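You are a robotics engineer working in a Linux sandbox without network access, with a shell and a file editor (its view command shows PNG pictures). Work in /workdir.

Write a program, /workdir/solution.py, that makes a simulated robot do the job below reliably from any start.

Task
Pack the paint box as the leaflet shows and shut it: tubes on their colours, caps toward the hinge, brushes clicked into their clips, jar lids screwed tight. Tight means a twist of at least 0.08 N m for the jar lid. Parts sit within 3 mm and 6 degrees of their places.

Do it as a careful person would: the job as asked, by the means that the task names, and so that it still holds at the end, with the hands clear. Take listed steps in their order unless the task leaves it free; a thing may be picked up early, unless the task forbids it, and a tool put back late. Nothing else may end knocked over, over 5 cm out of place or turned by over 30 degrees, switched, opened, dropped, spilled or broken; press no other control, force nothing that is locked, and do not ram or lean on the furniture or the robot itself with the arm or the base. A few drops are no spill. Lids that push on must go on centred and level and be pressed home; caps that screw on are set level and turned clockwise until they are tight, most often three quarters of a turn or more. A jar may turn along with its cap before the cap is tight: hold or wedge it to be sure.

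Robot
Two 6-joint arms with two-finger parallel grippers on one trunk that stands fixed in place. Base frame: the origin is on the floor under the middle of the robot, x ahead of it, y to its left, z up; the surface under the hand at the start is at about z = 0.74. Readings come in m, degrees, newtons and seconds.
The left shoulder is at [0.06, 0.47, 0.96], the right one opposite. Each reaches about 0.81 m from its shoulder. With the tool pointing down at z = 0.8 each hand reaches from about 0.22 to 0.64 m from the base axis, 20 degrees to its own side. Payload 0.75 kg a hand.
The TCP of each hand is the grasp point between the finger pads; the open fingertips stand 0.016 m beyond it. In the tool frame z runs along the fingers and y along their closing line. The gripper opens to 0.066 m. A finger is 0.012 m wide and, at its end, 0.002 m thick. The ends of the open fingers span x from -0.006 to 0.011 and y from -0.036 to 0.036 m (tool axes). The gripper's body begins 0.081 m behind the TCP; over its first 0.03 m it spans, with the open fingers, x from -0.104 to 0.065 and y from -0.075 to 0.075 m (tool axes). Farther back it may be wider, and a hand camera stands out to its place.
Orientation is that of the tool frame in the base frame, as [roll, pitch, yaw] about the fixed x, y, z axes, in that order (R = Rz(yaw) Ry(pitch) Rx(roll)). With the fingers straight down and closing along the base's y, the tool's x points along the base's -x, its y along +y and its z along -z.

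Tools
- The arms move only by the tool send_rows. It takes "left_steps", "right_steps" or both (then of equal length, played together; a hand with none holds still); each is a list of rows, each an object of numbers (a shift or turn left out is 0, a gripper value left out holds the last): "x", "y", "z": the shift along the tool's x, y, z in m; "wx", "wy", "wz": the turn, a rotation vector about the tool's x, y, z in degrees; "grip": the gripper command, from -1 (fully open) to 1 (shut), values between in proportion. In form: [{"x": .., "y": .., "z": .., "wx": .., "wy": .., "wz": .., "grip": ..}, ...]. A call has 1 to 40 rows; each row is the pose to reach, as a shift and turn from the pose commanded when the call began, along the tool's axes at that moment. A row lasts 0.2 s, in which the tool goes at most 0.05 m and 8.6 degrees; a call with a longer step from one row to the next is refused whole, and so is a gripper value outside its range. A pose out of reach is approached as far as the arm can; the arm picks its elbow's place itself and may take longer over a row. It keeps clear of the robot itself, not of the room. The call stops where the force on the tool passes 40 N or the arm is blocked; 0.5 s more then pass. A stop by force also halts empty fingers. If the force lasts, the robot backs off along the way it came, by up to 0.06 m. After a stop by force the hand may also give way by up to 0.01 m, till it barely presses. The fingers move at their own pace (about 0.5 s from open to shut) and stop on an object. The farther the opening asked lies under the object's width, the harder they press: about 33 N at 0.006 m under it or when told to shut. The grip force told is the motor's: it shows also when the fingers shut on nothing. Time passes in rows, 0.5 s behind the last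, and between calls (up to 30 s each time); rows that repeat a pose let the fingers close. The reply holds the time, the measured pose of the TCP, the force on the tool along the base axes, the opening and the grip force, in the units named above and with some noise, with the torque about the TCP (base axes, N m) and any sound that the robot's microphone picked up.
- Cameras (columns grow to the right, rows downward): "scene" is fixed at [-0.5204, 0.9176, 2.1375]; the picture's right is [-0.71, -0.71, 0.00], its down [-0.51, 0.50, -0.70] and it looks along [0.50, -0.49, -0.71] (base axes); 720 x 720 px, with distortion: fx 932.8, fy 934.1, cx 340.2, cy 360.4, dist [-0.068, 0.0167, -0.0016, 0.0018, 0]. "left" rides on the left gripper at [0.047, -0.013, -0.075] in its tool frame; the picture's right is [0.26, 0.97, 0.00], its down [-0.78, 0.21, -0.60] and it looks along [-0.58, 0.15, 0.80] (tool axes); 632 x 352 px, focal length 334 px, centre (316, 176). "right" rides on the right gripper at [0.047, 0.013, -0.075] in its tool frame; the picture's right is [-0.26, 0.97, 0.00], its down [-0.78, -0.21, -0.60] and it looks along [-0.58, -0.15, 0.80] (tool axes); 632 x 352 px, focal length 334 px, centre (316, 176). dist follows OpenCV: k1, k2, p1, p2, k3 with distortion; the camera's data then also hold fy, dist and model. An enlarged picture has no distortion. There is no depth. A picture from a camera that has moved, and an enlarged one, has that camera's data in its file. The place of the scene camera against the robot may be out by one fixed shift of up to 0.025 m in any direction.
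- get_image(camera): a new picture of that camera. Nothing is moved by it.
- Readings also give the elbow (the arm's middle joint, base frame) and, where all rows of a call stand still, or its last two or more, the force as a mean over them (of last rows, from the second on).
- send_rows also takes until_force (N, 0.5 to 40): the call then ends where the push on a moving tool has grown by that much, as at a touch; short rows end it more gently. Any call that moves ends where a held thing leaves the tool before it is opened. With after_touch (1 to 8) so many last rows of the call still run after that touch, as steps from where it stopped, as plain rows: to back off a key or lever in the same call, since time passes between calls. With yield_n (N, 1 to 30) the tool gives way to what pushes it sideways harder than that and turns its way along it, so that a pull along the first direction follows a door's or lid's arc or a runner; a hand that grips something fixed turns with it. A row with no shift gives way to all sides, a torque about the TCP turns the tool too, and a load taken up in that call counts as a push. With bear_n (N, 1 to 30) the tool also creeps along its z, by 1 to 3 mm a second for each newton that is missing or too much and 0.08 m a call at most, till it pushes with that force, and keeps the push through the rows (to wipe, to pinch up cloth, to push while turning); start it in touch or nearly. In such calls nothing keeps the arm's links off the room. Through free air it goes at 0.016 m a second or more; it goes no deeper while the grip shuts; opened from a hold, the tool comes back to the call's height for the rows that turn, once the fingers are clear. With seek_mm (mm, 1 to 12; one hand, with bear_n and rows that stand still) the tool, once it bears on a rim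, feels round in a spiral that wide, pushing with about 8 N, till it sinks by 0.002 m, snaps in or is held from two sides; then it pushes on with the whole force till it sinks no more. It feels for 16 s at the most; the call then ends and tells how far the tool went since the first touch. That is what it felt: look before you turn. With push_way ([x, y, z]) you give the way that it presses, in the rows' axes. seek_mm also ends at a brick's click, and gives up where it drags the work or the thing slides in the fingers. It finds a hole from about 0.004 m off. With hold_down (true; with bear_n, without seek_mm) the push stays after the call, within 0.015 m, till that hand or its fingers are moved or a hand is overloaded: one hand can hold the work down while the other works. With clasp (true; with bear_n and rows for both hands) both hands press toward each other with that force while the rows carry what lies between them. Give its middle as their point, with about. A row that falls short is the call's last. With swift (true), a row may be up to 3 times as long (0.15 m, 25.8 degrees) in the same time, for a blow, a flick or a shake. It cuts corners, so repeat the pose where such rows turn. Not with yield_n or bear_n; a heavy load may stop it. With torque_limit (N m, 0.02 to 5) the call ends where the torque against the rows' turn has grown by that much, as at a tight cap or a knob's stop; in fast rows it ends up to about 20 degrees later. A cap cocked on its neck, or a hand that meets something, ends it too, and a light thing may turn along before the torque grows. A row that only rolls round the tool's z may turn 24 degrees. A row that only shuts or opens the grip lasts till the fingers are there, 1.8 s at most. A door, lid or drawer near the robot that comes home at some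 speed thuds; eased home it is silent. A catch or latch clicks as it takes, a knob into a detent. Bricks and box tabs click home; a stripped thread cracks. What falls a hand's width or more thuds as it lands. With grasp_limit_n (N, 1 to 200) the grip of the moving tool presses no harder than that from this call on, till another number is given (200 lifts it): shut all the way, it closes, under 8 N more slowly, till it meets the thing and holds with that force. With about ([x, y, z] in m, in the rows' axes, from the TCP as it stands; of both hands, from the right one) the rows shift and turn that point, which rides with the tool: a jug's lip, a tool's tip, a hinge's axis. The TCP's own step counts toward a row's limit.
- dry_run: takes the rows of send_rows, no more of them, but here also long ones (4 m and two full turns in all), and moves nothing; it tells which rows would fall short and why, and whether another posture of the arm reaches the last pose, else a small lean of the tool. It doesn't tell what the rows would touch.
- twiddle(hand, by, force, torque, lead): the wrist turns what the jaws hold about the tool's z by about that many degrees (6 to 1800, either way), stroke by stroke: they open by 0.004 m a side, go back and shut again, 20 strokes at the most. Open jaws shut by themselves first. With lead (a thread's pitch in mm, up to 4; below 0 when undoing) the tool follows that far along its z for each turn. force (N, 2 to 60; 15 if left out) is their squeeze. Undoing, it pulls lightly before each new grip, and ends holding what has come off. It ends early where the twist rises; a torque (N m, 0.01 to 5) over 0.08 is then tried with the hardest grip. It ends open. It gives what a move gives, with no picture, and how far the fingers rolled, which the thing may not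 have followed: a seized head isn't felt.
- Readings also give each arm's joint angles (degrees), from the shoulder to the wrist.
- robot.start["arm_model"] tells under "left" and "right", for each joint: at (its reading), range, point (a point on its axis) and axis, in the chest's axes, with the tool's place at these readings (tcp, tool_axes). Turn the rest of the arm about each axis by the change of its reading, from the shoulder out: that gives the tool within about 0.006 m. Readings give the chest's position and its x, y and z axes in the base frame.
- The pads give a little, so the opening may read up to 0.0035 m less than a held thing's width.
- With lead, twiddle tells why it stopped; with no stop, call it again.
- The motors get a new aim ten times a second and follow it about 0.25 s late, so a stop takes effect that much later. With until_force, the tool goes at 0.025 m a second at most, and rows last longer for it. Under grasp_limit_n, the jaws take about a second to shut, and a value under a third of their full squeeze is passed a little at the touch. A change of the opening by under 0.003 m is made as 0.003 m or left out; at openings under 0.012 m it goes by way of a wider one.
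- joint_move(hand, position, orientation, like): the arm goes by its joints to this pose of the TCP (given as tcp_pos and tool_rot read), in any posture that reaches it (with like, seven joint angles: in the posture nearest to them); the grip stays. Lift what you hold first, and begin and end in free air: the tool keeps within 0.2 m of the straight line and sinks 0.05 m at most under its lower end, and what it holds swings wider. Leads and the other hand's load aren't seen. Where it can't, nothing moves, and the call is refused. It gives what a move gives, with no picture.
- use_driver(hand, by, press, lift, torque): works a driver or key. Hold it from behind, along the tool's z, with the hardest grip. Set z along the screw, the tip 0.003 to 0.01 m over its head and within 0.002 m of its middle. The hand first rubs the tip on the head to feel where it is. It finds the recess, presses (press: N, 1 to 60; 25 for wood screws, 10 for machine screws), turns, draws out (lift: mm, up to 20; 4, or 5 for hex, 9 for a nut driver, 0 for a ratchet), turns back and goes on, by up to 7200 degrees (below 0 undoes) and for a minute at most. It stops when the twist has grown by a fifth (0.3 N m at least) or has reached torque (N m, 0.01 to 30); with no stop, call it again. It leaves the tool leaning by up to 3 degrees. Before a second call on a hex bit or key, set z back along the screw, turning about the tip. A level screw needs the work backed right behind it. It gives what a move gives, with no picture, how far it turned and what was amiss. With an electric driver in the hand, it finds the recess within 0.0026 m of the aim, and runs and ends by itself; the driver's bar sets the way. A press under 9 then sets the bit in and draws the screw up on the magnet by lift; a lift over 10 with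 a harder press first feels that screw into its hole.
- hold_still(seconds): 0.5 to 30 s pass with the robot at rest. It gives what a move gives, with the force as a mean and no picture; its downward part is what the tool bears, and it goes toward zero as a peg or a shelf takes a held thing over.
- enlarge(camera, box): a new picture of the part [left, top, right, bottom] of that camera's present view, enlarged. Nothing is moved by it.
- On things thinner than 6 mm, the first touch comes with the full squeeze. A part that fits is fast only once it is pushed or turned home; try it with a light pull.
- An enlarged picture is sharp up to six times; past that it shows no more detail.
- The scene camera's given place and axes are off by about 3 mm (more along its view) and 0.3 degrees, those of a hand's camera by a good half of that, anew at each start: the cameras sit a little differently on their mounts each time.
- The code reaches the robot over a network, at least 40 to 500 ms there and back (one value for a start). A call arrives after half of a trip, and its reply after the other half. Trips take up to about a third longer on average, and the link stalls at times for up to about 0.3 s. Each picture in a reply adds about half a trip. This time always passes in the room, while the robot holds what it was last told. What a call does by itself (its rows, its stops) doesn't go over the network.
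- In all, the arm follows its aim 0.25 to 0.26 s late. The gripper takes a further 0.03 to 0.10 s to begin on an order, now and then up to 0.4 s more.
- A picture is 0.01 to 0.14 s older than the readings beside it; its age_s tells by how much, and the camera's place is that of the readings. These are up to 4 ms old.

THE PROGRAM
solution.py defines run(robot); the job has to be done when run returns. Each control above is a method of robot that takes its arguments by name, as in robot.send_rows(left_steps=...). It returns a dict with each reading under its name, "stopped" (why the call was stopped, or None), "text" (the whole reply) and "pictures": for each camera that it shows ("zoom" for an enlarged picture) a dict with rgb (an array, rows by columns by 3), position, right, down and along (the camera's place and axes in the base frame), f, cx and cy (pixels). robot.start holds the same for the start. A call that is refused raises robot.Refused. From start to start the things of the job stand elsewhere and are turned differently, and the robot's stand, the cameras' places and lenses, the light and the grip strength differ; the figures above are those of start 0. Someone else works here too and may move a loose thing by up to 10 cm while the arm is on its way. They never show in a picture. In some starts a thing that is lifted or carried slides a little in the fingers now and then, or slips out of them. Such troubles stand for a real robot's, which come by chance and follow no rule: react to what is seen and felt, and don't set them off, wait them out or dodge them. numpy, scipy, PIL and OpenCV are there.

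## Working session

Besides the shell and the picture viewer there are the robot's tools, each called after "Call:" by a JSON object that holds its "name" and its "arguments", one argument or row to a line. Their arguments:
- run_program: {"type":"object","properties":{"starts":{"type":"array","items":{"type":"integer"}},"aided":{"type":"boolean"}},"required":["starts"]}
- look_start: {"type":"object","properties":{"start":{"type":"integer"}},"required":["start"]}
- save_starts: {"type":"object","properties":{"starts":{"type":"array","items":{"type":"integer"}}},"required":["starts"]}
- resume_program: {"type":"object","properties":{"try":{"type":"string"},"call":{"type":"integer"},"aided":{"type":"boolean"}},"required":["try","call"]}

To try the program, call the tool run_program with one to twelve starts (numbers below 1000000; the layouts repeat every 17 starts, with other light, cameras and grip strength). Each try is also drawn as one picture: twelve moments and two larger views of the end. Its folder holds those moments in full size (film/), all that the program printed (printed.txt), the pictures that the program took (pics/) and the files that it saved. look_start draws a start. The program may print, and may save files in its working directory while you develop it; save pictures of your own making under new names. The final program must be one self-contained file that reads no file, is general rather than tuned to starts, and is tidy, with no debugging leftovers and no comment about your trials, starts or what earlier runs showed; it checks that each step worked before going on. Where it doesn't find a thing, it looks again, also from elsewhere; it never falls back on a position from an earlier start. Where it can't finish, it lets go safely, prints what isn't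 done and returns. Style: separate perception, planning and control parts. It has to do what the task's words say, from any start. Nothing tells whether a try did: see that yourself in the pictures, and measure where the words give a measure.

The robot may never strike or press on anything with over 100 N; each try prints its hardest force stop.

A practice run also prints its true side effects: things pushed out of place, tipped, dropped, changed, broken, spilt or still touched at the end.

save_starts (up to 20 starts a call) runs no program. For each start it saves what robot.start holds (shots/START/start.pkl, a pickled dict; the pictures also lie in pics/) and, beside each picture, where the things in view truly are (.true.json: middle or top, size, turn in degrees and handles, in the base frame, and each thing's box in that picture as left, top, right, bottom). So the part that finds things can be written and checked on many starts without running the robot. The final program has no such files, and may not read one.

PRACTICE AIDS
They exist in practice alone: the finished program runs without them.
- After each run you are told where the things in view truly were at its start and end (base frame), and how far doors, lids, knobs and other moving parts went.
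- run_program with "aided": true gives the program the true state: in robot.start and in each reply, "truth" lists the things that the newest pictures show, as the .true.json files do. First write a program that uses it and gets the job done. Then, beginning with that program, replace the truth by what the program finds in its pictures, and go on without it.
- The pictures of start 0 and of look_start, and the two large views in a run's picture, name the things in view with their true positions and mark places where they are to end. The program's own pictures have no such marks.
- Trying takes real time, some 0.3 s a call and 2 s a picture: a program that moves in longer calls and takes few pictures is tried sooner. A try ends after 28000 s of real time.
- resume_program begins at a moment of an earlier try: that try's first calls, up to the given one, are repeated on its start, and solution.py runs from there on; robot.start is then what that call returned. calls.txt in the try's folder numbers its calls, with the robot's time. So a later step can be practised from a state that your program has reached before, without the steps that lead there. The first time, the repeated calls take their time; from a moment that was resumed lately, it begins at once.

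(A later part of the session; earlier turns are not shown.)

```bash
cd /workdir; cat src/40_plan.py src/45_ways.py
```

```text
# ======================================================================================
# Planning
# ======================================================================================

TALL = 240.0


class Solids:
    """Blocks that the arm has to keep clear of."""

    def __init__(self):
        self.axes, self.middles, self.halves = np.zeros((0, 3, 3)), np.zeros((0, 3)), np.zeros((0, 3))

    def add(self, frame, bounds):
        bounds = np.asarray(bounds, float).reshape(-1, 2, 3)
        self.axes = np.r_[self.axes, np.tile(frame[:3, :3], (len(bounds), 1, 1))]
        self.middles = np.r_[self.middles, apply(frame, bounds.mean(1))]
        self.halves = np.r_[self.halves, (bounds[:, 1] - bounds[:, 0]) / 2]
        return self

    def distances(self, points, which):
        beyond = np.abs((points[None] - self.middles[which, None]) @ self.axes[which]) - self.halves[which, None]
        return norm(np.maximum(beyond, 0)) + np.minimum(beyond.max(2), 0)

    def clearance(self, balls, enough=30.0):
        """The least distance from the balls to any block, up to what is enough."""
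        probes = balls[::9]
        reach = (norm(balls[:, None, :3] - probes[:, :3]) + balls[:, 3:]).min(1).max() if len(self.axes) > 12 else 1e9
        near = self.distances(probes[:, :3], slice(None)).min(1) < reach + enough
        return float((self.distances(balls[:, :3], near) - balls[:, 3]).min(initial=enough))


def solids_of(world, *skipped, detailed=False):
    """The room, the known things, and tall blocks wherever the table isn't known to be bare."""
    table, stand = ((-500, -1200, 0), (1500, 1200, TABLE)), ((-500, -700, 0), (165, 700, TABLE + 40))
    beyond = [((-500, low, 0), (1500, low + 400, 2000)) for low in (-1180, 800)]
    solids = Solids().add(np.eye(4), [table, stand, ((world.edge + 690, -900, 0), (1500, 900, 2000))] + beyond)
    for shape, frame in world.bodies(*skipped):
        whole = (shape.bounds[:, 0].min(0), shape.bounds[:, 1].max(0))
        solids.add(frame, shape.bounds[:len(BOX_SOLID)] if detailed or shape is COVER else whole)
    tiles = world.clutter[:160].reshape(32, 5, 72, 5).mean((1, 3)) > 0.3
    for row, filled in enumerate(tiles):
        for first, last in np.flatnonzero(np.diff(np.r_[0, filled, 0])).reshape(-1, 2):
            low, high = CELLS[5 * row, 5 * first] - 2, CELLS[5 * row + 4, 5 * last - 1] + 2
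            solids.add(np.eye(4), ((*low, TABLE), (*high, TABLE + TALL)))
    return solids


def with_load(hand, thing, held):
    """The hand's balls together with points all over the thing that it holds."""
    points = grid(*(np.linspace(-half, half, max(2, int(half / 7))) for half in thing.shape.half))
    return np.r_[hand, np.c_[apply(held, points), np.zeros(len(points))]]


def joint_cost(start, end):
    return norm((end - start) * (1, 1, 1, 0.3, 0.3, 0.12))


def route(side, start, end, hand, solids):
    """Joint waypoints from start to end that keep clear of the solids, raised or drawn back as needed."""
    def room(joints):
        return solids.clearance(arm_balls(side, joints, hand))

    def aside(joints, up, back):
        tool = tool_at(side, joints)
        return joints_at(side, shifted(tool, Z * up + back * unit((SHOULDER[side] - tool[:3, 3]) * (1, 1, 0))))

    ends = [(tool_at(side, joints)[:3, 3], room(joints)) for joints in (start, end)]
    verdicts = {}

    def passable(first, second):
        key = first.tobytes() + second.tobytes()
        if key not in verdicts:
            count = max(1, math.ceil(np.abs((second - first) / (1.6, 1.6, 1.6, 4, 4, 8)).max()))
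            order = sorted(range(1, count + 1), key=lambda k: -(k & -k))
            verdicts[key] = all(room(joints) >= margin(joints) for joints in (first + (second - first) * k / count for k in order))
        return verdicts[key]

    def margin(joints):
        place = tool_at(side, joints)[:3, 3]
        return min(22.0, *(min(0.75 * left, left - 1) + 0.15 * norm(place - spot) for spot, left in ends))

    moves = list(itertools.product((0, 40, 90, 150, 220, 290), (0, 60, 130, 210, 300)))
    leaving, coming = ([joints] + [q for q in (aside(joints, *move) for move in moves[1:])
                                   if joint_room(q) > -2 and np.abs(q - joints).max() < 100] for joints in (start, end))
    ways = sorted(((start, a, b, end) for a in leaving for b in coming),
                  key=lambda way: sum(map(joint_cost, way, way[1:])))
    for way in ways:
        if all(passable(way[k], way[k + 1]) for k in (0, 2, 1)):
            return list(way[1:])
    raise Trouble("the arm has no free way")


def viewpoint(side, mask, points, distance, now, world, solids, used=()):
    """A tool pose from which a hand's camera sees the points well, with its merit; (None, -inf) if there is none."""
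    middle, hand = points.mean(0), hand_balls(WIDE)
    view, mount = copy.copy(mask), mask.camera
    sight = unit(np.array([0.0, -0.25, 1.0]))
    aim = pose(rotation=turn(unit(np.cross(sight, Z)) * angle_between(sight, Z)))
    home = math.degrees(math.atan2(*(SHOULDER[side] - middle)[1::-1]))
    slants = [(0, 0)] + [(tilt, home + off) for tilt in (15, 30, 45) for off in (-100, -50, 0, 50, 100)]
    cover, options = [(COVER, world.box.pose @ cover_at(world.cover))], []
    for (tilt, heading), roll, far in itertools.product(slants, range(0, 360, 30), (distance, 0.85 * distance)):
        axes = turn(Z * heading) @ turn(Y * tilt) @ turn(Z * roll) @ DOWN
        view.camera = pose(middle - axes[:, 2] * far, axes) @ aim
        tool = view.camera @ inverse(mount)
        joints = joints_at(side, tool)
        if joint_room(joints) < 4:
            continue
        shown = view.shows(points) & (cast_into(view.eye, unit(points - view.eye), cover)[3] < 0)
        merit = shown.mean() - 0.12 * (tilt / 45) ** 2 - 0.0012 * joint_cost(now, joints)
        merit -= sum(0.5 * math.exp(-(joint_cost(other, joints) + 0.2 * abs(other[5] - joints[5])) / 35) for other in used)
        options.append((merit, tool, joints))
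    for merit, tool, joints in sorted(options, key=lambda option: -option[0]):
        if solids.clearance(arm_balls(side, joints, hand)) >= 25:
            return tool, merit
    return None, -math.inf


@dataclass
class Manner:
    """How a kind of part is held: where, how deep and how hard, the play of the open fingers on taking it
    and on letting go, how high over its seat it is lined up, and the turns of the hand that will do."""
    point: tuple
    depth: float
    force: float
    play: float
    parting: float
    entry: float
    yaws: tuple
    pitches: tuple
    rolls: tuple = (0,)


def both_ways(*angles):
    return (0,) + tuple(s * angle for angle in angles for s in (1, -1))


MANNERS = {
    "tube": Manner((0, 8, 0), 3.0, 8, 17, 4, 14, (90, 270), both_ways(12, 24, 35, 46), both_ways(8, 16, 22, 29)),
    "brush": Manner((0, 0, 0), 2.5, 200, 17, 8, 11, (0, 180), both_ways(15, 25, 34, 42), both_ways(8, 14, 20)),
    "tin": Manner((0, 0, 9.5), 3.0, 20, 16, 5, 14.5, (0, 90, 180, 270), both_ways(8, 16, 25, 35)),
    "jar": Manner((0, 0, 0), 3.0, 20, 18, 6, 14.5, (0, 90, 180, 270), both_ways(8, 16, 25, 35)),
    "lid": Manner((0, 0, 0), 1.5, 15, 18, 10, 5, tuple(range(0, 360, 30)), both_ways(12, 24, 35))}
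HOVER, BACK, LIFT = 44.0, 70.0, 55.0


@dataclass(eq=False)
class Grasp:
    """The tool's pose in a thing's frame, the width between the pads, the opening to come with, and a cost."""
    tool: np.ndarray
    width: float
    opening: float
    cost: float


@dataclass
class Way:
    """Which hand takes a thing how, and where it goes: to a pose in the box's frame, or to one on the table."""
    thing: Thing
    side: str
    grasp: Grasp
    goal: np.ndarray


def tool_on(point, depth, yaw, pitch=0, roll=0):
    """The tool with its fingertips so deep beyond a point."""
    return pose(point, turn(Z * yaw) @ turn(X * roll) @ turn(Y * pitch) @ DOWN) @ pose(Z * depth - PAD)


def backed(tool, distance):
    return tool @ pose(-Z * distance)


def grasps_of(thing):
    manner, grasps = MANNERS[thing.kind], []
    for yaw in manner.yaws:
        across = turn(Z * yaw)[:, 1]
        width = 2 * float(99 - thing.shape.cast(manner.point + 99 * across, -across[None])[0][0])
        for pitch, roll in itertools.product(manner.pitches, manner.rolls):
            cost = (pitch / 20) ** 2 + (roll / 14) ** 2 + 2.0 * (thing.kind == "brush" and yaw == 180)
            depth = manner.depth - abs(roll) / 30 - abs(pitch) / 25
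            tool = tool_on(manner.point, depth, yaw, pitch, roll)
            grasps.append(Grasp(tool, width, min(WIDE, width + manner.play - abs(roll) / 4), cost))
    return grasps


def strain(side, tools, hand, solids, graze=0.8):
    """What speaks against the arm's going through these poses; infinite if it can't."""
    joints = []
    for tool in tools:
        joints.append(joints_at(side, tool))
        if joint_room(joints[-1]) < 0.5 or np.abs(joints[-1] - joints[max(len(joints) - 2, 0)]).max() > 70:
            return math.inf
    room = min(solids.clearance(arm_balls(side, each, hand), 3.0) for each in joints)
    return math.inf if room < -graze else 2.0 * (3 - room) + 0.6 * max(0.0, 10 - min(map(joint_room, joints)))


def taking_strain(side, thing, frame, grasp, solids):
    tool = frame @ grasp.tool
    near_robot = max(0.0, 275 - frame[0, 3]) * (tool[0, 2] + 0.6) / 4
    tools = (backed(tool, BACK), tool, shifted(tool, Z * LIFT))
    return near_robot + strain(side, tools, hand_balls(grasp.opening), solids, graze=2.0)


def putting_strain(side, thing, frame, grasp, solids):
    tool = frame @ grasp.tool
    hand = hand_balls(grasp.width + MANNERS[thing.kind].parting / 3)
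    return strain(side, (shifted(tool, Z * HOVER), tool, backed(tool, LIFT)), hand, solids)


def cheapest_first(options, further_cost):
    """Goes through (cost, option) pairs by total cost; the further cost is worked out only when it is needed."""
    waiting = []
    for index, (cost, option) in enumerate(sorted(options, key=first_of) + [(math.inf, None)]):
        while waiting and waiting[0][0] <= cost:
            yield heapq.heappop(waiting)[2]
        if option is not None and (total := cost + further_cost(option)) < math.inf:
            heapq.heappush(waiting, (total, index, option))


def seats_of(thing):
    """The poses in the box that will do for a thing, each with a cost. A brush is round, so it may be rolled."""
    if thing.kind == "brush":
        return [(abs(roll) / 1.5, thing.seat @ pose(rotation=turn(X * roll))) for roll in both_ways(10, 20, 30)]
    return [(0, thing.seat @ level_pose(0, 0, 0, yaw)) for yaw in np.arange(0, 360, max(thing.period, 45))]


def ways_to_seat(world, thing, from_here=True):
    """The ways to put a thing into its seat, the best first; from here: those that can take it where it lies."""
    solids = solids_of(world, thing, detailed=True)

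    @functools.cache
    def taking(side, grasp):
        return taking_strain(side, thing, thing.pose, grasp, solids) if from_here else 0.0

    def further_cost(way):
        cost = taking(way.side, way.grasp)
        if cost < math.inf:
            cost += putting_strain(way.side, thing, world.box.pose @ way.goal, way.grasp, solids)
        return cost

    choices = itertools.product(SIDES, grasps_of(thing), seats_of(thing))
    return cheapest_first([(grasp.cost + cost, Way(thing, side, grasp, seat)) for side, grasp, (cost, seat) in choices],
                          further_cost)


def takings(world, thing):
    """The hands and grasps that can take a thing where it lies, the best first."""
    solids = solids_of(world, thing, detailed=True)
    return cheapest_first([(grasp.cost, (side, grasp)) for side in SIDES for grasp in grasps_of(thing)],
                          lambda option: taking_strain(option[0], thing, thing.pose, option[1], solids))


def free_poses(world, thing, sides, box_poses):
    """Poses on bare table, clear of the box at all these poses, those within easy reach of the hands first."""
    room = ndimage.distance_transform_edt(world.on_table(CELLS) & ~world.clutter) * CELL
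    for shape, frame in [(other.shape, other.pose) for other in world.known(thing)] + [(OPEN_BOX, b) for b in box_poses]:
        room = np.minimum(room, footprint_distance(shape, frame, CELLS))
    places = grid(np.arange(290, 680, 20), np.arange(-600, 601, 20), np.arange(0, 360, 30))
    probes = grid(*(np.linspace(-half, half, 2 + int(half / 12)) for half in thing.shape.half[:2])) @ (1, 1j)
    probes = (places[:, :2] @ (1, 1j))[:, None] + np.exp(1j * np.radians(places[:, 2:])) * probes
    cells = (np.array([probes.real, probes.imag]) - CELLS[0, 0, :, None, None]) / CELL
    room = ndimage.map_coordinates(room, cells, order=1).min(1)
    cost = 0.15 * norm(places[:, :2] - world.box.pose[:2, 3]) + 4 * np.maximum(45 - room, 0)
    cost += sum(np.abs(norm(places[:, :2] - SHOULDER[side][:2]) - 400) ** 2 / 120 for side in sides)
    best = [k for k in np.argsort(cost) if room[k] > 22]
    return [level_pose(x, y, TABLE + thing.height, yaw) for x, y, yaw in places[best[:120] + best[120:1500:7]]]


def ways_aside(world, thing, box_poses, holds=None):
    """Ways to a free spot from where the thing can go to its seat once the box is at the last of these poses."""
    later = world.with_box_at(box_poses[-1])
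    twin = later.parts[world.parts.index(thing)]
    solids, solids_later = solids_of(world, thing, detailed=True), solids_of(later, twin, detailed=True)
    onward = list(itertools.islice(ways_to_seat(later, twin, from_here=False), 16))

    @functools.cache
    def goals(side):
        return free_poses(world, thing, (side, onward[0].side if onward else side), box_poses)

    @functools.cache
    def leads_on(side, index):
        return not onward or any(taking_strain(way.side, thing, goals(side)[index], way.grasp, solids_later) < 6
                                 for way in onward)

    for side, grasp in itertools.islice(holds or takings(world, thing), 16):
        costs = ((putting_strain(side, thing, goal, grasp, solids), index) for index, goal in enumerate(goals(side)))
        index = next((index for cost, index in costs if cost < 7.5 and leads_on(side, index)), None)
        if index is not None:
            yield Way(thing, side, grasp, goals(side)[index])


def cut_off(world, box):
    """The loose parts that can be taken now but not with the box at that pose."""
    later = world.with_box_at(box)
    return [part for part, twin in zip(world.parts, later.parts) if twin.pose is not None and twin.in_box is None
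            and not any(takings(later, twin)) and any(takings(world, part))]


# The box is worked on where both hands reach all over it, with its hinge away from the robot.
HANDY_Y, HANDY_YAW = (-20.0, 0.0, 20.0, 40.0, 60.0, 80.0, 100.0, 120.0), -90.0
SWEPT = Shape([block((-148, 148), (-132, 138), (0, 1), "wood")])


def handy_x(world):
    return max(355.0, world.edge + 100) + np.array([0.0, 15.0])


def jar_reach(box):
    """How far the right arm has to reach for the farther jar."""
    return max(norm(apply(box, (x, y, 0))[:2] - SHOULDER["right"][:2]) for x, y, _ in POCKETS[:2])


def is_handy(world):
    (near, far), box = handy_x(world), world.box.pose
    return (near - 14 < box[0, 3] < far + 12 and HANDY_Y[0] - 10 < box[1, 3] < HANDY_Y[-1] + 10
            and abs(wrap(yaw_of(box) - HANDY_YAW)) < 6 and jar_reach(box) < 580)


def box_path(corners):
    """Poses of the box, a small step apart, through (x, y, yaw) corners."""
    path = [corners[0]]
    for start, end in itertools.pairwise(np.array(corners)):
        count = math.ceil(max(norm((end - start)[:2]) / 35, abs(end[2] - start[2]) / 18))
        path += list(np.linspace(start, end, count + 1)[1:])
    return [level_pose(x, y, TABLE, yaw) for x, y, yaw in path]


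def box_paths(world):
    """Paths that bring the box to hand and touch nothing but parts, each with its cost and the parts in its way."""
    start = (*world.box.pose[:2, 3], yaw_of(world.box.pose))
    short = wrap(HANDY_YAW - start[2])
    fixed = np.concatenate([apply(thing.pose, grid(*(np.linspace(-half, half, 7) for half in thing.shape.half[:2]), (0,)))
                            for thing in [world.rest] + world.brushes if thing.pose is not None and thing.in_box is None]
                           + [np.full((1, 3), 1e4)])[:, :2]
    tall = np.r_[CELLS[world.clutter & ~ndimage.binary_erosion(world.clutter)][::3], grid((165,), np.arange(-400, 400, 20))]
    loose = [part for part in world.known(world.rest, *world.brushes) if part.in_box is None]
    probes = np.array([apply(part.pose, part.shape.half * np.c_[grid((-1, 1), (-1, 0, 1)), np.zeros(6)])[:, :2]
                       for part in loose]).reshape(-1, 6, 2)
    known = {}

    def room(frame):
        key = frame.round(3).tobytes()
        if key not in known:
            known[key] = np.r_[min(footprint_distance(SWEPT, frame, fixed).min(), footprint_distance(OPEN_BOX, frame, tall).min()),
                               footprint_distance(SWEPT, frame, probes).min(1)]
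        return known[key]

    options = []
    pivots = [start[:2]] + list(itertools.product(handy_x(world)[0] + np.arange(35, 180, 35), range(-60, 190, 40)))
    for (x, y), angle in itertools.product(itertools.product(handy_x(world), HANDY_Y), {short, short - math.copysign(360, short)}):
        end = (x, y, start[2] + angle)
        if jar_reach(level_pose(x, y, TABLE, HANDY_YAW)) > 565:
            continue
        ways = [[start, end]] * (abs(angle) < 100)
        ways += [[start, (*pivot, start[2]), (*pivot, end[2]), end] for pivot in pivots if abs(angle) < 230]
        for corners in ways:
            path = box_path(corners)
            rooms = np.array([room(frame) for frame in path])
            wanted = np.minimum(20, rooms[0, 0] - 3 + 4 * np.arange(len(path)))
            if (rooms[:, 0] >= wanted).all():
                in_way = [part for part, left in zip(loose, rooms[1:, 1:].min(0) - np.minimum(rooms[0, 1:] - 2, 18)) if left < 0]
                cost = len(path) + 3 * len(in_way) + abs(y - 35) / 15 + max(0, 40 - rooms[1:, 0].min()) / 5
                options.append((cost, path, in_way))
    return sorted(options, key=first_of)


def box_grasps():
    """Holds on the box: across the two dividers of a slot, or on a wall."""
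    spots = [((x, y, 14), 3.5, 90, 36, abs(x - 7) / 50 + abs(y + 16) / 50) for x in SLOT_X[1:6] for y in (-16, -65)]
    spots += [((x, y, 29), 5, 90, 8, 5) for x, y in ((-144, 0), (-144, -70), (-144, 60), (144, -20), (144, -75), (144, 50))]
    spots += [((x, -106.5, 29), 3, 0, 8, 5) for x in (-90, 0, 90)]
    return [Grasp(tool_on(point, depth, yaw + flip, pitch), width, width + 15, cost + (pitch / 20) ** 2)
            for point, depth, yaw, width, cost in spots for flip in (0, 180) for pitch in both_ways(15, 30, 42)]


def plan_drag(world):
    """How to move the box next: a way whose goal is the part of a path that its hold is good for,
    the whole path, and the parts that lie on it."""
    solids, verdicts = {}, {}

    def holds_on(side, grasp, before, frame):
        """The hand leads the box in a turn, as the pads give way."""
        place = frame.round(2).tobytes()
        key = (side, id(grasp), before.round(2).tobytes(), place)
        if place not in solids:
            solids[place] = solids_of(world.with_box_at(frame), detailed=True)
        if key not in verdicts:
            lead = np.clip(2 * wrap(yaw_of(frame) - yaw_of(before)), -28, 28)
            tool, tips = frame @ grasp.tool, apply(frame @ grasp.tool, PAD)
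            tools = (before @ grasp.tool, tool, level_pose(*tips, lead) @ pose(-tips) @ tool)
            verdicts[key] = keeps_up(side, tools, solids[place])
        return verdicts[key]

    now, holds = solids_of(world, detailed=True), []
    for side, grasp in itertools.product(SIDES, box_grasps()):
        tool = world.box.pose @ grasp.tool
        cost = grasp.cost + strain(side, (backed(tool, BACK), tool), hand_balls(grasp.opening), now) / 3
        if cost < math.inf and keeps_up(side, (tool, tool), now) and apply(tool, PAD)[0] > 275:
            holds.append((cost, side, grasp))
    best = (math.inf, None)
    paths = box_paths(world)
    for (cost, path, in_way), (more, side, grasp) in itertools.product(paths[:8] + paths[8:200:8], sorted(holds, key=first_of)):
        count = 1
        while cost + more < best[0] and count < len(path) and holds_on(side, grasp, *path[count - 1:count + 1]):
            count += 1
        total = cost + more + 5 * (count < len(path)) + 0.6 * (len(path) - count)
        if count >= min(3, len(path)) and total < best[0]:
            best = (total, (Way(world.box, side, grasp, path[1:count]), path, in_way))
    if best[1] is None:
        raise Trouble("there is no way to bring the box to hand")
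    way, path, in_way = best[1]
    return way, path, in_way or cut_off(world, path[-1])


def keeps_up(side, tools, solids):
    """Whether the arm can go on through these poses with room to spare above the fingers."""
    joints = np.array([joints_at(side, tool) for tool in tools])
    if min(map(joint_room, joints[1:])) < 3 or np.abs(np.diff(joints, axis=0)).max() > 60 or tools[-1][0, 3] < 275:
        return False
    upper = hand_balls(WIDE)[hand_balls(WIDE)[:, 2] < -45]
    return all(solids.clearance(arm_balls(side, each, upper), 15.0) >= 15 for each in joints[1:])


FIRST_SPIN, LAST_SPIN = -158.0, 154.0


def plan_screwing(world, lid):
    """The hand and the grasp, with the wrist wound back, that turn a lid on its jar by the wrist alone."""
    solids, options = solids_of(world, lid, detailed=True), []
    for side in SIDES:
        spin = joints_at(side, lid.pose @ tool_on((0, 0, 0), 0, 0))[5]
        grasps = [Grasp(tool_on((0, 0, 0), 0.5, spin - goal) @ pose(2 * X), 34, 46, 0)
                  for goal in np.linspace(FIRST_SPIN, LAST_SPIN, 9)]
        tools = [backed(lid.pose @ grasps[0].tool, BACK)] + [lid.pose @ grasp.tool for grasp in grasps]
        cost = strain(side, tools, hand_balls(40), solids) + norm(lid.pose[:3, 3] - SHOULDER[side]) / 30
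        options.append((cost, side, grasps[0]))
    cost, side, grasp = min(options, key=first_of)
    if cost == math.inf:
        raise Trouble("no hand can turn the lid there")
    return side, grasp


# As the lid comes down one finger bears its side edge. Each step has the lid's angle, how far that
# fingertip reaches past the edge, the opening, and the gap between the edge and that finger.
SHUTTING = ((105, -45, 62, 18), (105, -15, 62, 18), (105, 17, 62, 18), (105, 17, 38, 7), (97, 16, 38, 0),
            (86, 16, 38, 0), (75, 16, 40, 0), (64, 16, 46, 0), (50, 16, 56, 0), (35, 16, 60, 0), (20, 16, 62, 0),
            (11, 15, 62, 0), (6.5, 12, 62, 0), (3.4, 9, 62, 0), (2, 6, 62, 0), (1.1, 3.5, 62, 0),
            (0.6, 1, 62, 0), (0.4, -2, 62, 0), (0.4, -7, 62, 0), (0.8, -45, 62, 0))


def shutting_tools(box, edge, radius, slant, flip):
    """The tool's poses for the steps that ease the lid down by its left (-1) or right (1) edge."""
    tools, along = [], box[:3, :3] @ turn(Y * edge * slant) @ -Z
    for angle, reach, opening, play in SHUTTING:
        cover = box @ cover_at(angle)
        up = unit(np.cross(along, cover[:3, 1])) * -edge
        up *= np.sign(up @ cover[:3, 2])
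        tips = apply(cover, (edge * BOX_HALF[0], HINGE[1] - radius, RIM)) + up * (opening / 2 - play) + along * reach
        tools.append(pose(tips, np.c_[np.cross(flip * up, along), flip * up, along]) @ pose(-PAD))
    return tools


def plan_press(world):
    """The hand and the pose with which shut fingers touch the box's lid behind its catch."""
    solids = solids_of(world, *world.parts, detailed=True)
    options = []
    for side, yaw, pitch in itertools.product(SIDES, range(0, 360, 45), both_ways(12, 24)):
        tool = world.box.pose @ tool_on((0, -88, 61), 0, yaw, pitch)
        cost = strain(side, (backed(tool, BACK), backed(tool, 6)), hand_balls(0), solids)
        away = max(0.0, 290 - tool[0, 3]) * (tool[0, 2] + 0.6) / 4
        options.append((cost + (pitch / 15) ** 2 + away + norm(tool[:3, 3] - SHOULDER[side]) / 40, side, tool))
    cost, side, tool = min(options, key=first_of)
    if cost == math.inf:
        raise Trouble("no hand can press the lid home")
    return side, tool


def plan_shutting(world):
    """The hand and the choices for shutting_tools that suit the arm best."""
    bare, options = world.with_box_at(world.box.pose), []
    upper = hand_balls(WIDE)[hand_balls(WIDE)[:, 2] < -20]
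    solids = {}
    for bare.cover, *_ in SHUTTING:
        solids[bare.cover] = solids_of(bare, detailed=True)
    for side, *choice in itertools.product(SIDES, (-1, 1), (195, 175, 150), (45, 38, 52), (1, -1)):
        joints = np.array([joints_at(side, tool) for tool in shutting_tools(world.box.pose, *choice)])
        range_left = min(map(joint_room, joints))
        if range_left > 0 and np.abs(np.diff(joints, axis=0)).max() < 60:
            room = min(solids[step[0]].clearance(arm_balls(side, each, upper), 8.0) for step, each in zip(SHUTTING, joints))
            options.append((min(range_left, 10) + 2 * room + choice[1] / 10 - abs(choice[2] - 45) / 4, side, choice))
    if not options:
        raise Trouble("no hand can bring the lid down")
    return max(options, key=first_of)[1:]
```

```bash
cd /workdir; cat src/50_control.py
```

```text
# ======================================================================================
# Control
# ======================================================================================


class Link:
    """The calls to the robot and its latest readings, in millimetres."""

    def __init__(self, robot):
        self.robot, self.start, self.readings = robot, robot.start, robot.start
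        self.sounds = []

    def call(self, name, **arguments):
        try:
            reply = getattr(self.robot, name)(**arguments)
        except self.robot.Refused as refusal:
            raise Trouble(f"{name} was refused: {refusal}") from refusal
        if "left_tcp_pos" in reply:
            self.readings = reply
        self.sounds += [line for line in reply["text"].splitlines() if line.startswith("heard")]
        return reply

    def picture(self, camera):
        return self.call("get_image", camera=camera)["pictures"][camera]

    def enlarged(self, camera, box):
        return self.call("enlarge", camera=camera, box=[int(edge) for edge in box])["pictures"]["zoom"]

    def read_tool(self, side):
        angles = Rotation.from_euler("xyz", self.readings[f"{side}_tool_rot"], degrees=True)
        return pose(1000 * np.array(self.readings[f"{side}_tcp_pos"]), angles.as_matrix())

    def joints(self, side):
        return joints_at(side, self.read_tool(side))

    def opening(self, side):
        return 1000 * self.readings[f"{side}_grip_width"]


class Lag:
    """How far each joint comes to rest short of its aim, by gravity and friction; refined with every free move."""

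    def __init__(self):
        self.sense = np.ones(6)
        self.factors = np.array([[0, 0.18, 0, 0], [-1.1, 1.05, -0.35, 0.12], [-0.15, 0.35, 0.1, 0.1],
                                 [0, 0.15, 0, 0], [0, 0.22, 0.1, 0], [0, 0.2, 0, 0]])
        self.spread = np.array([np.diag(np.square([0.3, 0.12, 0.1, 0.05]))] * 6)

    def terms(self, joints):
        upper, fore, hand = np.radians(np.cumsum(joints[[1, 2, 4]]))
        upper, fore, hand = 0.6 * math.cos(upper) + 3 * math.sin(upper), 3 * math.sin(fore), 2 * math.sin(hand)
        load = np.array([0, upper + 0.55 * fore + 0.2 * hand - 3.3, fore + 0.4 * hand - 2.3, 0, hand, 0])
        return np.c_[np.ones(6), self.sense, load, load * self.sense]

    def at(self, joints):
        return (self.terms(joints) * self.factors).sum(1)

    def learn(self, joints, lag, which):
        for k, terms in zip(np.flatnonzero(which), self.terms(joints)[which]):
            spread = self.spread[k]
            spread[0, 0] += 0.04 ** 2
            gain = spread @ terms / (terms @ spread @ terms + 0.17 ** 2)
            self.factors[k] += gain * (lag[k] - terms @ self.factors[k])
            self.spread[k] = spread - np.outer(gain, terms @ spread)


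class Arm:
    """Moves one arm to true poses. Its aim is the pose last commanded, as the robot reads poses."""
    STIFFNESS = np.array([0.75, 4.6, 3.96, 0.175, 0.65, 0.18])
    NOTICEABLE = np.array([0.04, 0.06, 0.08, 0.12, 0.1, 0.15])

    def __init__(self, link, side, calibration):
        self.link, self.side, self.calibration = link, side, calibration
        self.lag, self.aim = Lag(), link.read_tool(side)
        self.load = self.held = self.origin = None
        self.width = 0.0

    @property
    def joints(self):
        return self.link.joints(self.side)

    @property
    def tool(self):
        return self.calibration.tool(self.side, self.joints)

    @property
    def opening(self):
        return self.link.opening(self.side)

    @property
    def holds(self):
        return self.load is not None and -5.5 < self.opening - self.width < 3

    def rows_to(self, aims):
        sixes = (six_of(inverse(self.aim) @ aim) * (0.001, 0.001, 0.001, 1, 1, 1) for aim in aims)
        return [dict(zip(("x", "y", "z", "wx", "wy", "wz"), map(float, six))) for six in sixes]

    def send(self, aims, opening=None, expect_stop=False, **options):
        """Sends aims as rows. A stop or a pose out of reach makes the robot's aim the measured pose."""
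        for first in range(0, len(aims), 40):
            rows = self.rows_to(aims[first:first + 40])
            if opening is not None:
                rows = [dict(row, grip=float(np.clip(1 - 2 * opening / WIDE, -1, 1))) for row in rows]
            reply = self.link.call("send_rows", **{f"{self.side}_steps": rows}, **options)
            self.aim = aims[first + len(rows) - 1]
            if reply["stopped"] or "out of reach" in reply["text"]:
                self.aim = self.link.read_tool(self.side)
                if not (reply["stopped"] and expect_stop):
                    raise Trouble(reply["stopped"] or "a pose was out of reach")
                break
        return reply

    def set_aim(self):
        """Commands the present pose outright, in free air, so that the aim is known again."""
        aim = tool_at(self.side, self.joints + self.lag.factors[:, 0])
        self.link.call("joint_move", hand=self.side, position=list(aim[:3, 3] / 1000),
                       orientation=list(Rotation.from_matrix(aim[:3, :3]).as_euler("xyz", degrees=True)))
        self.aim = aim

    def aims_between(self, first, last, step):
        """Aims along a straight line in the joints, close enough together for one row each."""
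        count = max(1, math.ceil(np.abs((last - first) / (3.2, 3.2, 4, 7.5, 7.5, 7.5)).max()))
        while True:
            aims = [tool_at(self.side, joints) for joints in np.linspace(first, last, count + 1)]
            excess = (np.array(list(map(gap, aims, aims[1:]))) / (step, 8.2)).max()
            if excess <= 1:
                return aims[1:]
            count = max(count + 1, int(count * excess))

    def follow(self, path, opening=None, step=38, free=True, **options):
        """Goes through read joints, aiming beyond each by the lag expected there."""
        joints, aim, aims, run = self.joints, joints_at(self.side, self.aim), [], np.zeros(6)
        for target in path:
            moving = np.abs(target - joints) > self.NOTICEABLE
            sense = np.where(moving, np.sign(target - joints), self.lag.sense)
            run = np.where(sense == self.lag.sense, run, 0) + np.abs(target - joints) * moving
            self.lag.sense = sense
            joints, last, aim = np.where(moving, target, joints), aim, np.where(moving, target + self.lag.at(target), aim)
            aims += self.aims_between(last, aim, step)
        reply = self.send(aims + aims[-1:], opening, **options)
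        if free:
            lag = aim - self.joints
            if np.abs(lag - self.lag.at(self.joints))[run > 0.1].max(initial=0) < 1.6:
                self.lag.learn(self.joints, lag, run > 0.1)
        return reply

    def move(self, *tools, step=20, **options):
        """Goes in straight lines through true poses."""
        path = []
        for start, end in zip((self.tool,) + tools, tools):
            far, angle = gap(start, end)
            count = max(1, math.ceil(max(1.3 * far / step, angle / 5)))
            path += [self.calibration.joints(self.side, between(start, end, k / count)) for k in range(1, count + 1)]
        if min(map(joint_room, path[len(path) // 2:])) < -6:
            raise Trouble("a pose lies outside the arm's range")
        return self.follow(path, step=max(step, 25), **options)

    def settle(self, tool, within=0.8, tries=3):
        """Comes to rest at a true pose, in free air, by repeated small moves."""
        for _ in range(tries):
            if norm(apply(self.tool, PAD) - apply(tool, PAD)) < within and gap(self.tool, tool)[1] < 1:
                break
            self.move(tool)

    def grip(self, opening, force=None):
        return self.send([self.aim] * 2, opening, **({} if force is None else {"grasp_limit_n": force}))

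    def sag_for(self, force):
        """The joint offsets with which the fingertips push with this force (N, base axes) on what stops them."""
        joints = self.joints
        rates = np.array([apply(tool_at(self.side, joints + 0.01 * axis), PAD) for axis in np.eye(6)])
        rates = (rates - apply(tool_at(self.side, joints), PAD)) / 1000 / math.radians(0.01)
        return rates @ force / self.STIFFNESS

    def shift_aim(self, joints, rows=3, **options):
        """Moves the aim by so much in each joint, whatever the arm does."""
        first = joints_at(self.side, self.aim)
        aims = [tool_at(self.side, q) for q in np.linspace(first, first + joints, rows + 1)[1:]]
        return self.send(aims + aims[-1:], **options)

    def press(self, forces, done):
        """Presses down with each force in turn till done() holds, and eases off again."""
        sag, applied = self.sag_for(-Z), 0.0
        for force in forces:
            if done():
                break
            if self.shift_aim(sag * (force - applied), expect_stop=True)["stopped"]:
                return
            applied = force
        if applied:
            self.shift_aim(-sag * applied)

    def twist(self, last_spin, torque):
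        """Turns the wrist clockwise up to a joint angle, bearing down lightly; tells whether it meets that torque."""
        def felt():
            return -self.tool[:3, 2] @ self.link.readings[f"{self.side}_wrist_torque"]

        spin = np.eye(6)[5]
        for _ in range(8):
            angle = min(80.0, last_spin - self.joints[5])
            if angle < 3:
                break
            reply = self.shift_aim(spin * angle, math.ceil(angle / 6.7), expect_stop=True, torque_limit=torque, bear_n=3)
            if reply["stopped"] or felt() > torque:
                torques = []
                for _ in range(4):
                    self.shift_aim(spin * 3.3, 2)
                    torques.append(felt())
                if np.median(torques[1:]) > torque:
                    self.shift_aim(spin * (self.joints - joints_at(self.side, self.aim)), 1)
                    return True
        return False

    def can_reach(self, tool):
        """Asks the robot whether its own body leaves room for a true pose."""
        last = self.calibration.joints(self.side, tool)
        aims = [tool_at(self.side, q) for q in np.linspace(self.joints, last, 7)[1:]]
        above = [shifted(aim, Z * 50) for aim in aims[:-1]]
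        reply = self.link.call("dry_run", **{f"{self.side}_steps": self.rows_to(above + aims[-1:])})
        return "robot's body" not in reply["text"]
```

```bash
cd /workdir; cat src/60_job.py
```

```text
# ======================================================================================
# The job
# ======================================================================================

PARKED = {"left": np.array([30.0, -22, 112, 0, 90, 0]), "right": np.array([-30.0, -22, 112, 0, 90, 0])}
TWIST = 0.15
NUDGES = ((0, 0), (0, 0), (1.3, 0), (-1.3, 0), (0, 1.1), (0, -1.1), (2.3, 0), (-2.3, 0))


class Worker:
    """Getting about and looking round."""

    def __init__(self, robot):
        self.link, self.world = Link(robot), World()
        self.calibration = self.world.calibration
        self.eyes = Eyes(self.link, self.world)
        self.arms = {side: Arm(self.link, side, self.calibration) for side in SIDES}

    def travel(self, arm, tool, opening=None):
        """Takes an arm by a free way to a true pose, with the other arm out of the way."""
        other = self.arms[SIDES[arm.side == "left"]]
        if other.joints[0] * OUTWARD[other.side] < -8 and abs(tool[1, 3]) < 400:
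            self.park(other)
        hand = hand_balls(max(arm.opening, opening or 0))
        if arm.load is not None:
            hand, opening = with_load(hand, arm.load, arm.held), None
        way = route(arm.side, joints_at(arm.side, arm.tool), joints_at(arm.side, tool), hand, solids_of(self.world, arm.load))
        arm.follow([self.calibration.joints(arm.side, tool_at(arm.side, joints)) for joints in way], opening)

    def park(self, arm):
        if np.abs(arm.joints - PARKED[arm.side]).max() > 6:
            self.travel(arm, tool_at(arm.side, PARKED[arm.side]))

    def look_at(self, points, distance, sides=SIDES, used=None):
        """A view of the points by the hand that sees them best, from elsewhere than the views used so far."""
        used = {side: [] for side in SIDES} if used is None else used
        solids = solids_of(self.world)
        options = [(*viewpoint(side, self.eyes.masks[side], points, distance, self.arms[side].joints, self.world, solids,
                               used[side]), side) for side in sides]
        tool, _, side = max(options, key=lambda option: option[1])
        if tool is None:
            raise Trouble("no hand can look there")
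        used[side].append(joints_at(side, tool))
        self.travel(self.arms[side], tool, WIDE)
        return self.eyes.hand_view(side)

    def box_points(self):
        return apply(self.world.box.pose, grid((-140, -70, 0, 70, 140), (-100, -50, 0, 50, 100), (20,)))

    def get_ready(self):
        """Lifts the hands clear, finds the box, and calibrates each hand on its fingers and on the box."""
        for arm in self.arms.values():
            arm.set_aim()
            raised, parked = arm.joints - (0, 18, 0, 0, 0, 0), PARKED[arm.side]
            arm.follow([raised, np.r_[raised[0], parked[1:5] - (0, 8, 0, 0), raised[5]], parked], WIDE)
        self.eyes.find_box()
        for side in SIDES:
            used, sights, mounted = {side: []}, 0, self.eyes.calibrate_mount(side)
            for distance in (380, 340, 300, 360, 260, 320, 380):
                view = self.look_at(self.box_points(), distance, [side], used)
                if not mounted:
                    mounted = self.eyes.calibrate_mount(side)
                    continue
                if self.eyes.see_box(view):
                    sights += 1
                    self.eyes.see_bare_table(view)
                if sights == 4:
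                    break
            if sights < 2:
                raise Trouble(f"the {side} hand doesn't find the box")
            self.park(self.arms[side])
            self.eyes.calibrate_scene()

    def survey(self, wanted, views=8):
        """Looks over the table with the fixed camera, then with the hands at what is least seen,
        till the wanted things are found and little is unseen."""
        world, used = self.world, {side: [] for side in SIDES}
        world.unseen = world.on_table(CELLS).astype(float)
        for thing in world.known():
            world.put(thing, thing.pose, thing.doubt)
        for arm in self.arms.values():
            self.park(arm)
        for y in (290, -290):
            self.eyes.take_stock(self.eyes.scene_view((480, y), 330))
        for _ in range(views):
            world.unseen[footprint_distance(BOX, world.box.pose, CELLS) < 0] = 0
            need = ndimage.gaussian_filter(world.unseen, 60 / CELL, mode="constant")
            if need.max() < 0.3 and all(thing.doubt < 15 for thing in wanted):
                return
            side = min(SIDES, key=lambda s: self.arms[s].joints[0] * OUTWARD[s])
            near = need * np.where(CELLS[..., 1] * OUTWARD[side] > 0, 1.6, 1)
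            middle = CELLS[np.unravel_index(near.argmax(), need.shape)]
            apart = norm(CELLS - middle)
            cells = CELLS[(apart < 190) & (world.unseen >= 0.25 * world.unseen[apart < 90].max())]
            world.unseen[apart < 90] *= 0.4
            points = at_level(cells[::len(cells) // 60 + 1], TABLE)
            self.eyes.take_stock(self.look_at(points, 380, [SIDES[int(middle[1] < 0)]], used))

    def locate(self, thing):
        """Makes sure of a thing's place: by looks at where it was, then by a search all over the table."""
        used = {side: [] for side in SIDES}
        for spread, distance in ((1, 280), (2.5, 360), (0, 0), (1, 280), (1.5, 320)):
            spot = thing.last if thing.pose is None else thing.pose
            if thing.doubt < (15 if thing.in_box is None else 8):
                return
            if spot is None or not spread:
                self.survey([thing])
                continue
            points = spot[:3, 3] + spread * grid((-50, 0, 50), (-50, 0, 50), (0,))
            view = self.look_at(points, distance, used=used)
            self.eyes.see_box(view)
            if thing.pose is None or not self.eyes.see(view, thing):
                self.world.put(thing, None)
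                self.eyes.seek(view, thing)
        if thing.pose is None:
            raise Trouble(f"the {thing} is not to be found")

    def fix_box(self):
        """Takes a good look at the box after it has been moved."""
        used = {side: [] for side in SIDES}
        if not any(self.eyes.see_box(self.look_at(self.box_points(), far, used=used)) for far in (320, 360, 280)):
            raise Trouble("no hand finds the box")


class Handler(Worker):
    """Taking things, putting them down, and moving the box."""

    def first_within_reach(self, ways, skip=0):
        """The first of the ways, after so many, for which the robot's own body leaves room."""
        ways = list(itertools.islice(ways, skip + 1)) if skip else ways
        for way in itertools.islice(reversed(ways) if skip else ways, 10):
            tool = way.thing.pose @ way.grasp.tool
            if tool[0, 3] > 295 or self.arms[way.side].can_reach(tool):
                return way
        return None

    def come_in(self, arm, thing, grasp):
        """Brings the open fingers round a thing, by two looks."""
        planned = thing.pose
        self.travel(arm, backed(planned @ grasp.tool, BACK), grasp.opening)
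        for back in (28, 0):
            view = self.eyes.hand_view(arm.side)
            if thing.in_box is not None:
                self.eyes.see_box(view)
            if not self.eyes.see(view, thing):
                self.world.put(thing, None)
                raise Trouble(f"the {thing} is not where it was")
            if np.any(np.greater(gap(planned, thing.pose), (15, 12))):
                raise Trouble(f"the {thing} lies otherwise than planned")
            arm.settle(backed(thing.pose @ grasp.tool, back), within=1.2)

    def take(self, way):
        """Grips a thing and lifts it."""
        arm, thing, grasp, manner = self.arms[way.side], way.thing, way.grasp, MANNERS[way.thing.kind]
        self.come_in(arm, thing, grasp)
        held = inverse(grasp.tool)
        off = apply(inverse(arm.tool) @ thing.pose, manner.point) - apply(held, manner.point)
        arm.load, arm.held, arm.width, arm.origin = thing, shifted(held, off * (1, 0, 1)), grasp.width, thing.pose
        self.world.put_in_hand(thing, thing.pose)
        arm.grip(0, manner.force)
        if arm.holds:
            arm.move(shifted(arm.tool, Z * LIFT), step=14)
        if not arm.holds:
            raise Trouble(f"the {thing} is not in the hand")

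    def look_past_load(self, arm, at_box=True):
        """Checks how the thing sits in the fingers, and gives the box's pose as this hand sees it."""
        if not arm.holds:
            raise Trouble(f"the {arm.load} has left the hand")
        self.world.put_in_hand(arm.load, arm.tool @ arm.held)
        view = self.eyes.hand_view(arm.side)
        box = view.box if at_box and self.eyes.see_box(view) else self.world.box.pose
        held = self.eyes.see_held(view, arm.load, arm.held)
        if held is not None:
            arm.held = held
        return box

    def let_go(self, arm):
        """Opens a little, draws back, and looks where the thing has come to lie."""
        thing, frame = arm.load, arm.tool @ arm.held
        arm.grip(arm.opening + MANNERS[thing.kind].parting)
        arm.load = None
        self.world.put(thing, frame, 7)
        arm.move(backed(arm.tool, 22), step=8)
        arm.move(backed(arm.tool, BACK - 22), opening=min(WIDE, arm.width + 30))
        view = self.eyes.hand_view(arm.side)
        if thing.in_box is not None:
            self.eyes.see_box(view)
        if not self.eyes.see(view, thing):
            thing.doubt = 15

    def set_down(self, arm, goal):
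        self.travel(arm, shifted(goal @ inverse(arm.held), Z * HOVER))
        self.look_past_load(arm, at_box=False)
        tool = goal @ inverse(arm.held)
        arm.move(shifted(tool, Z * 10))
        arm.move(tool, step=5, free=False)
        self.let_go(arm)

    def set_aside(self, thing, box_poses, skip=0):
        way = self.first_within_reach(ways_aside(self.world, thing, box_poses), skip)
        if way is None:
            raise Trouble(f"there is no way to move the {thing}")
        self.take(way)
        self.set_down(self.arms[way.side], way.goal)

    def bring_box(self):
        """Clears the box's way and draws it, hold by hold, to where both hands can work in it."""
        for _ in range(16):
            if is_handy(self.world):
                return
            way, path, in_way = plan_drag(self.world)
            if in_way:
                self.locate(in_way[0])
                self.set_aside(in_way[0], path)
            else:
                self.drag(way)
                self.fix_box()
        raise Trouble("the box doesn't come to hand")

    def drag(self, way):
        arm, grasp, world = self.arms[way.side], way.grasp, self.world
        self.travel(arm, backed(world.box.pose @ grasp.tool, BACK), grasp.opening)
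        for back in (28, 0):
            if self.eyes.find_box():
                return
            self.eyes.see_box(self.eyes.hand_view(arm.side))
            arm.settle(backed(world.box.pose @ grasp.tool, back), within=1.2)
        arm.grip(0, 200)
        if abs(arm.opening - grasp.width) > 5:
            raise Trouble("the hand has missed the box")
        tips = apply(grasp.tool, PAD)
        for goal in way.goal + way.goal[-1:] * 3:
            slip = inverse(world.box.pose) @ arm.tool @ inverse(grasp.tool)
            spot, twist = apply(slip, tips), yaw_of(slip)
            tool = goal @ level_pose(*spot[:2], tips[2], twist) @ pose(-tips) @ grasp.tool
            arrived = goal is way.goal[-1] and np.all(np.less(gap(world.box.pose, goal), (6, 2.5)))
            if arrived or abs(twist) > 36 or norm(spot - tips) > 18 or joint_room(joints_at(arm.side, tool)) < 0:
                break
            arm.move(tool, step=14, free=False)
            guess = arm.tool @ inverse(tool) @ goal
            self.eyes.find_box(level_pose(*guess[:2, 3], TABLE, yaw_of(guess)))
        slip = inverse(world.box.pose) @ arm.tool @ inverse(grasp.tool)
        tool = world.box.pose @ pose((*(apply(slip, tips) - tips)[:2], 0)) @ grasp.tool
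        arm.move(tool, step=10, free=False)
        arm.grip(grasp.opening)
        arm.move(backed(arm.tool, BACK), step=14)
        self.eyes.find_box()

    def recover(self):
        """After trouble: draws the hands back, and puts down what they still hold."""
        for arm in self.arms.values():
            if arm.load is not None and not arm.holds:
                self.world.put_in_hand(arm.load, arm.tool @ arm.held)
                self.world.put(arm.load, None)
                arm.load = None
            if solids_of(self.world, arm.load).clearance(arm_balls(arm.side, arm.joints, hand_balls(arm.opening))) < 25:
                if arm.load is None:
                    arm.grip(min(WIDE, arm.opening + 8))
                arm.move(backed(arm.tool, LIFT) if arm.load is None else shifted(arm.tool, Z * 35), step=10, free=False)
            arm.set_aim()
        self.eyes.find_box()
        for arm in self.arms.values():
            if arm.load is not None:
                self.set_down(arm, self.place_for_load(arm))

    def place_for_load(self, arm):
        """Where the held thing came from, if that was outside the box and is still free; else a free spot."""
        world, thing = self.world, arm.load
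        if footprint_distance(OPEN_BOX, world.box.pose, apply(arm.origin, thing.shape.corners)[:, :2]).min() > 5:
            return arm.origin
        grasp = Grasp(inverse(arm.held), arm.width, arm.width, 0)
        way = next(ways_aside(world, thing, [world.box.pose], [(arm.side, grasp)]), None)
        return free_poses(world, thing, [arm.side], [world.box.pose])[0] if way is None else way.goal


class Packer(Handler):
    """The steps of the leaflet."""

    def attempt(self, step, *arguments, tries=6):
        """Repeats a step, with a recovery after each trouble, till it tells that it has worked."""
        for count in range(tries):
            try:
                if any(arm.load for arm in self.arms.values()):
                    self.recover()
                if step(*arguments, count):
                    return True
            except Trouble as trouble:
                print(f"Trying anew: {trouble}.")
                for _ in range(3):
                    with contextlib.suppress(Trouble):
                        self.recover()
                        break
        return False

    def pack(self, thing, count):
        """Takes a thing to its seat, by way of a better spot on the table if no grasp suits both ends."""
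        self.bring_box()
        self.locate(thing)
        if not in_seat(thing):
            way = self.first_within_reach(ways_to_seat(self.world, thing), count // 2)
            if way is None:
                self.set_aside(thing, [self.world.box.pose], count // 2)
                return False
            self.take(way)
            self.insert(self.arms[way.side], way.goal)
            self.locate(thing)
        thing.packed = in_seat(thing)
        return thing.packed

    def insert(self, arm, seat):
        """Lines the held thing up over its seat by looks, lowers it in, and lets go."""
        thing, manner = arm.load, MANNERS[arm.load.kind]
        self.travel(arm, shifted(self.world.box.pose @ seat @ inverse(arm.held), Z * HOVER))
        self.world.put_in_hand(thing, arm.tool @ arm.held)
        if self.eyes.find_box():
            raise Trouble("the box has been moved")
        for count, nudge in enumerate(NUDGES):
            for height in (manner.entry + 7, manner.entry)[count > 0:]:
                tool = self.look_past_load(arm) @ seat @ inverse(arm.held)
                tool = shifted(tool, tool[:3, :2] @ nudge * (1, 1, 0) * (1.5 if thing.kind == "brush" else 1))
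                arm.settle(shifted(tool, Z * height))
            if self.lower(arm, tool):
                return self.let_go(arm)
            self.calibration.loosen_box(1, 0.3)
            arm.move(shifted(tool, Z * (manner.entry + 7)), step=8)
        raise Trouble(f"the {thing} doesn't go in")

    def lower(self, arm, tool):
        """Whether the held thing goes down into its seat. It is tried gently first, as it may meet a rim."""
        def off():
            return apply(arm.tool, PAD) - apply(tool, PAD)

        kind = arm.load.kind
        if kind == "brush":
            snapped = Listener(self.link, "snap")
            arm.move(shifted(tool, -Z), step=4, free=False)
            arm.press((4, 8, 13, 19, 26), lambda: snapped() or norm(off()[:2]) > 3.5)
            return snapped()
        probe, end = {"tube": (3, 0), "lid": (1, -1)}.get(kind, (7.5, 0))
        arm.move(shifted(tool, Z * probe), step=4, free=False)
        if off()[2] > probe + (1.9 if probe > 5 else 3):
            return False
        if kind == "tube":
            arm.settle(shifted(tool, Z * 2), within=1.2, tries=2)
        arm.move(shifted(tool, Z * end), step=3, free=False)
        return True

    def screw(self, lid, count):
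        """Turns a lid on its jar, stroke by stroke, till it is down and takes the twist."""
        if count and not self.pack(lid, count):
            return False
        for stroke in range(5):
            side, grasp = plan_screwing(self.world, lid)
            arm = self.arms[side]
            self.come_in(arm, lid, grasp)
            arm.grip(0, 9 if stroke < 3 else 13)
            if abs(arm.opening - grasp.width) > 4:
                raise Trouble("the hand has missed the lid")
            first_spin = arm.joints[5]
            resisted = arm.twist(LAST_SPIN, TWIST)
            self.world.put(lid, shifted(lid.pose, Z * THREAD_PITCH * (first_spin - arm.joints[5]) / 360), 5)
            arm.grip(grasp.width + 8)
            arm.move(backed(arm.tool, 45), step=10, free=False)
            arm.set_aim()
            if resisted:
                view = self.eyes.hand_view(side)
                lid.tight = self.eyes.see_box(view) and self.eyes.is_down(view, lid)
                if lid.tight:
                    break
        return lid.tight

    def inspect(self, count):
        """Looks into the box once more; what isn't seen in its seat counts as not packed."""
        world, used = self.world, {side: [] for side in SIDES}
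        self.eyes.find_box()
        covered = [jar for jar, lid in zip(world.jars, world.lids) if lid.packed]
        unchecked = [part for part in world.parts if part.packed and part not in covered]
        for _ in range(4):
            if unchecked:
                points = np.concatenate([apply(part.pose, part.shape.half * grid((-1, 1), (-1, 1), (1,))) for part in unchecked])
                view = self.look_at(points, 250, used=used)
                if self.eyes.see_box(view):
                    unchecked = [part for part in unchecked if not self.eyes.finds_seated(view, part)]
        for part in unchecked:
            part.packed, part.doubt = False, 15
        return True

    def shut(self, count):
        """Eases the box's lid down by its edge and presses it home."""
        self.eyes.see_cover()
        if self.world.cover:
            self.bring_box()
            self.fix_box()
            self.ease_down(*plan_shutting(self.world))
            self.eyes.see_cover()
        if self.world.cover:
            return False
        self.eyes.find_box()
        side, tool = plan_press(self.world)
        arm = self.arms[side]
        self.travel(arm, backed(tool, 40), 0)
        if self.eyes.find_box():
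            raise Trouble("the box has been moved")
        arm.move(tool, step=8, free=False)
        arm.press((8, 16, 25), Listener(self.link, "click"))
        arm.move(backed(tool, BACK), free=False)
        return True

    def ease_down(self, side, choice):
        arm, tools = self.arms[side], shutting_tools(self.world.box.pose, *choice)
        self.travel(arm, tools[0], SHUTTING[0][2])
        if self.eyes.find_box():
            raise Trouble("the box has been moved")
        for tool, (angle, _, opening, _) in zip(tools[1:], SHUTTING[1:]):
            arm.move(tool, opening=opening, step=14, free=angle == COVER_OPEN)

    def do_job(self):
        """Goes through the leaflet, and gives the list of what is left undone."""
        world = self.world
        if not self.attempt(self.begin, tries=3):
            return ["the box was not found, so nothing is packed"]
        for _ in range(3):
            for group in (world.tubes, world.brushes, [world.tin] + world.jars, world.lids):
                for part in group * 2:
                    if not part.packed and self.attempt(self.pack, part, tries=4) or part.packed:
                        if part.kind == "lid" and not part.tight:
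                            self.attempt(self.screw, part, tries=3)
            self.attempt(self.inspect, tries=2)
            undone = [f"the {part} is not in its place" for part in world.parts if not part.packed]
            undone += ["a jar lid is not tight" for lid in world.lids if not lid.tight]
            if not undone:
                return [] if self.attempt(self.shut, tries=4) else ["the box is not shut"]
        return undone + ["the box is not shut"]

    def begin(self, count):
        self.get_ready()
        self.survey(self.world.parts)
        return True

    def stand_down(self):
        """Lets go of what the hands still hold and takes them clear."""
        if any(arm.load for arm in self.arms.values()):
            with contextlib.suppress(Trouble):
                self.recover()
        for arm in self.arms.values():
            with contextlib.suppress(Trouble):
                self.park(arm)


class Listener:
    """Tells whether a sound has come since it began to listen."""

    def __init__(self, link, word):
        self.sounds, self.first, self.word = link.sounds, len(link.sounds), word

    def __call__(self):
        return any(self.word in sound for sound in self.sounds[self.first:])


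def run(robot):
    packer = Packer(robot)
    undone = packer.do_job()
    packer.stand_down()
    print("Not done: " + "; ".join(undone) + "." if undone else "The paint box is packed and shut.")
```

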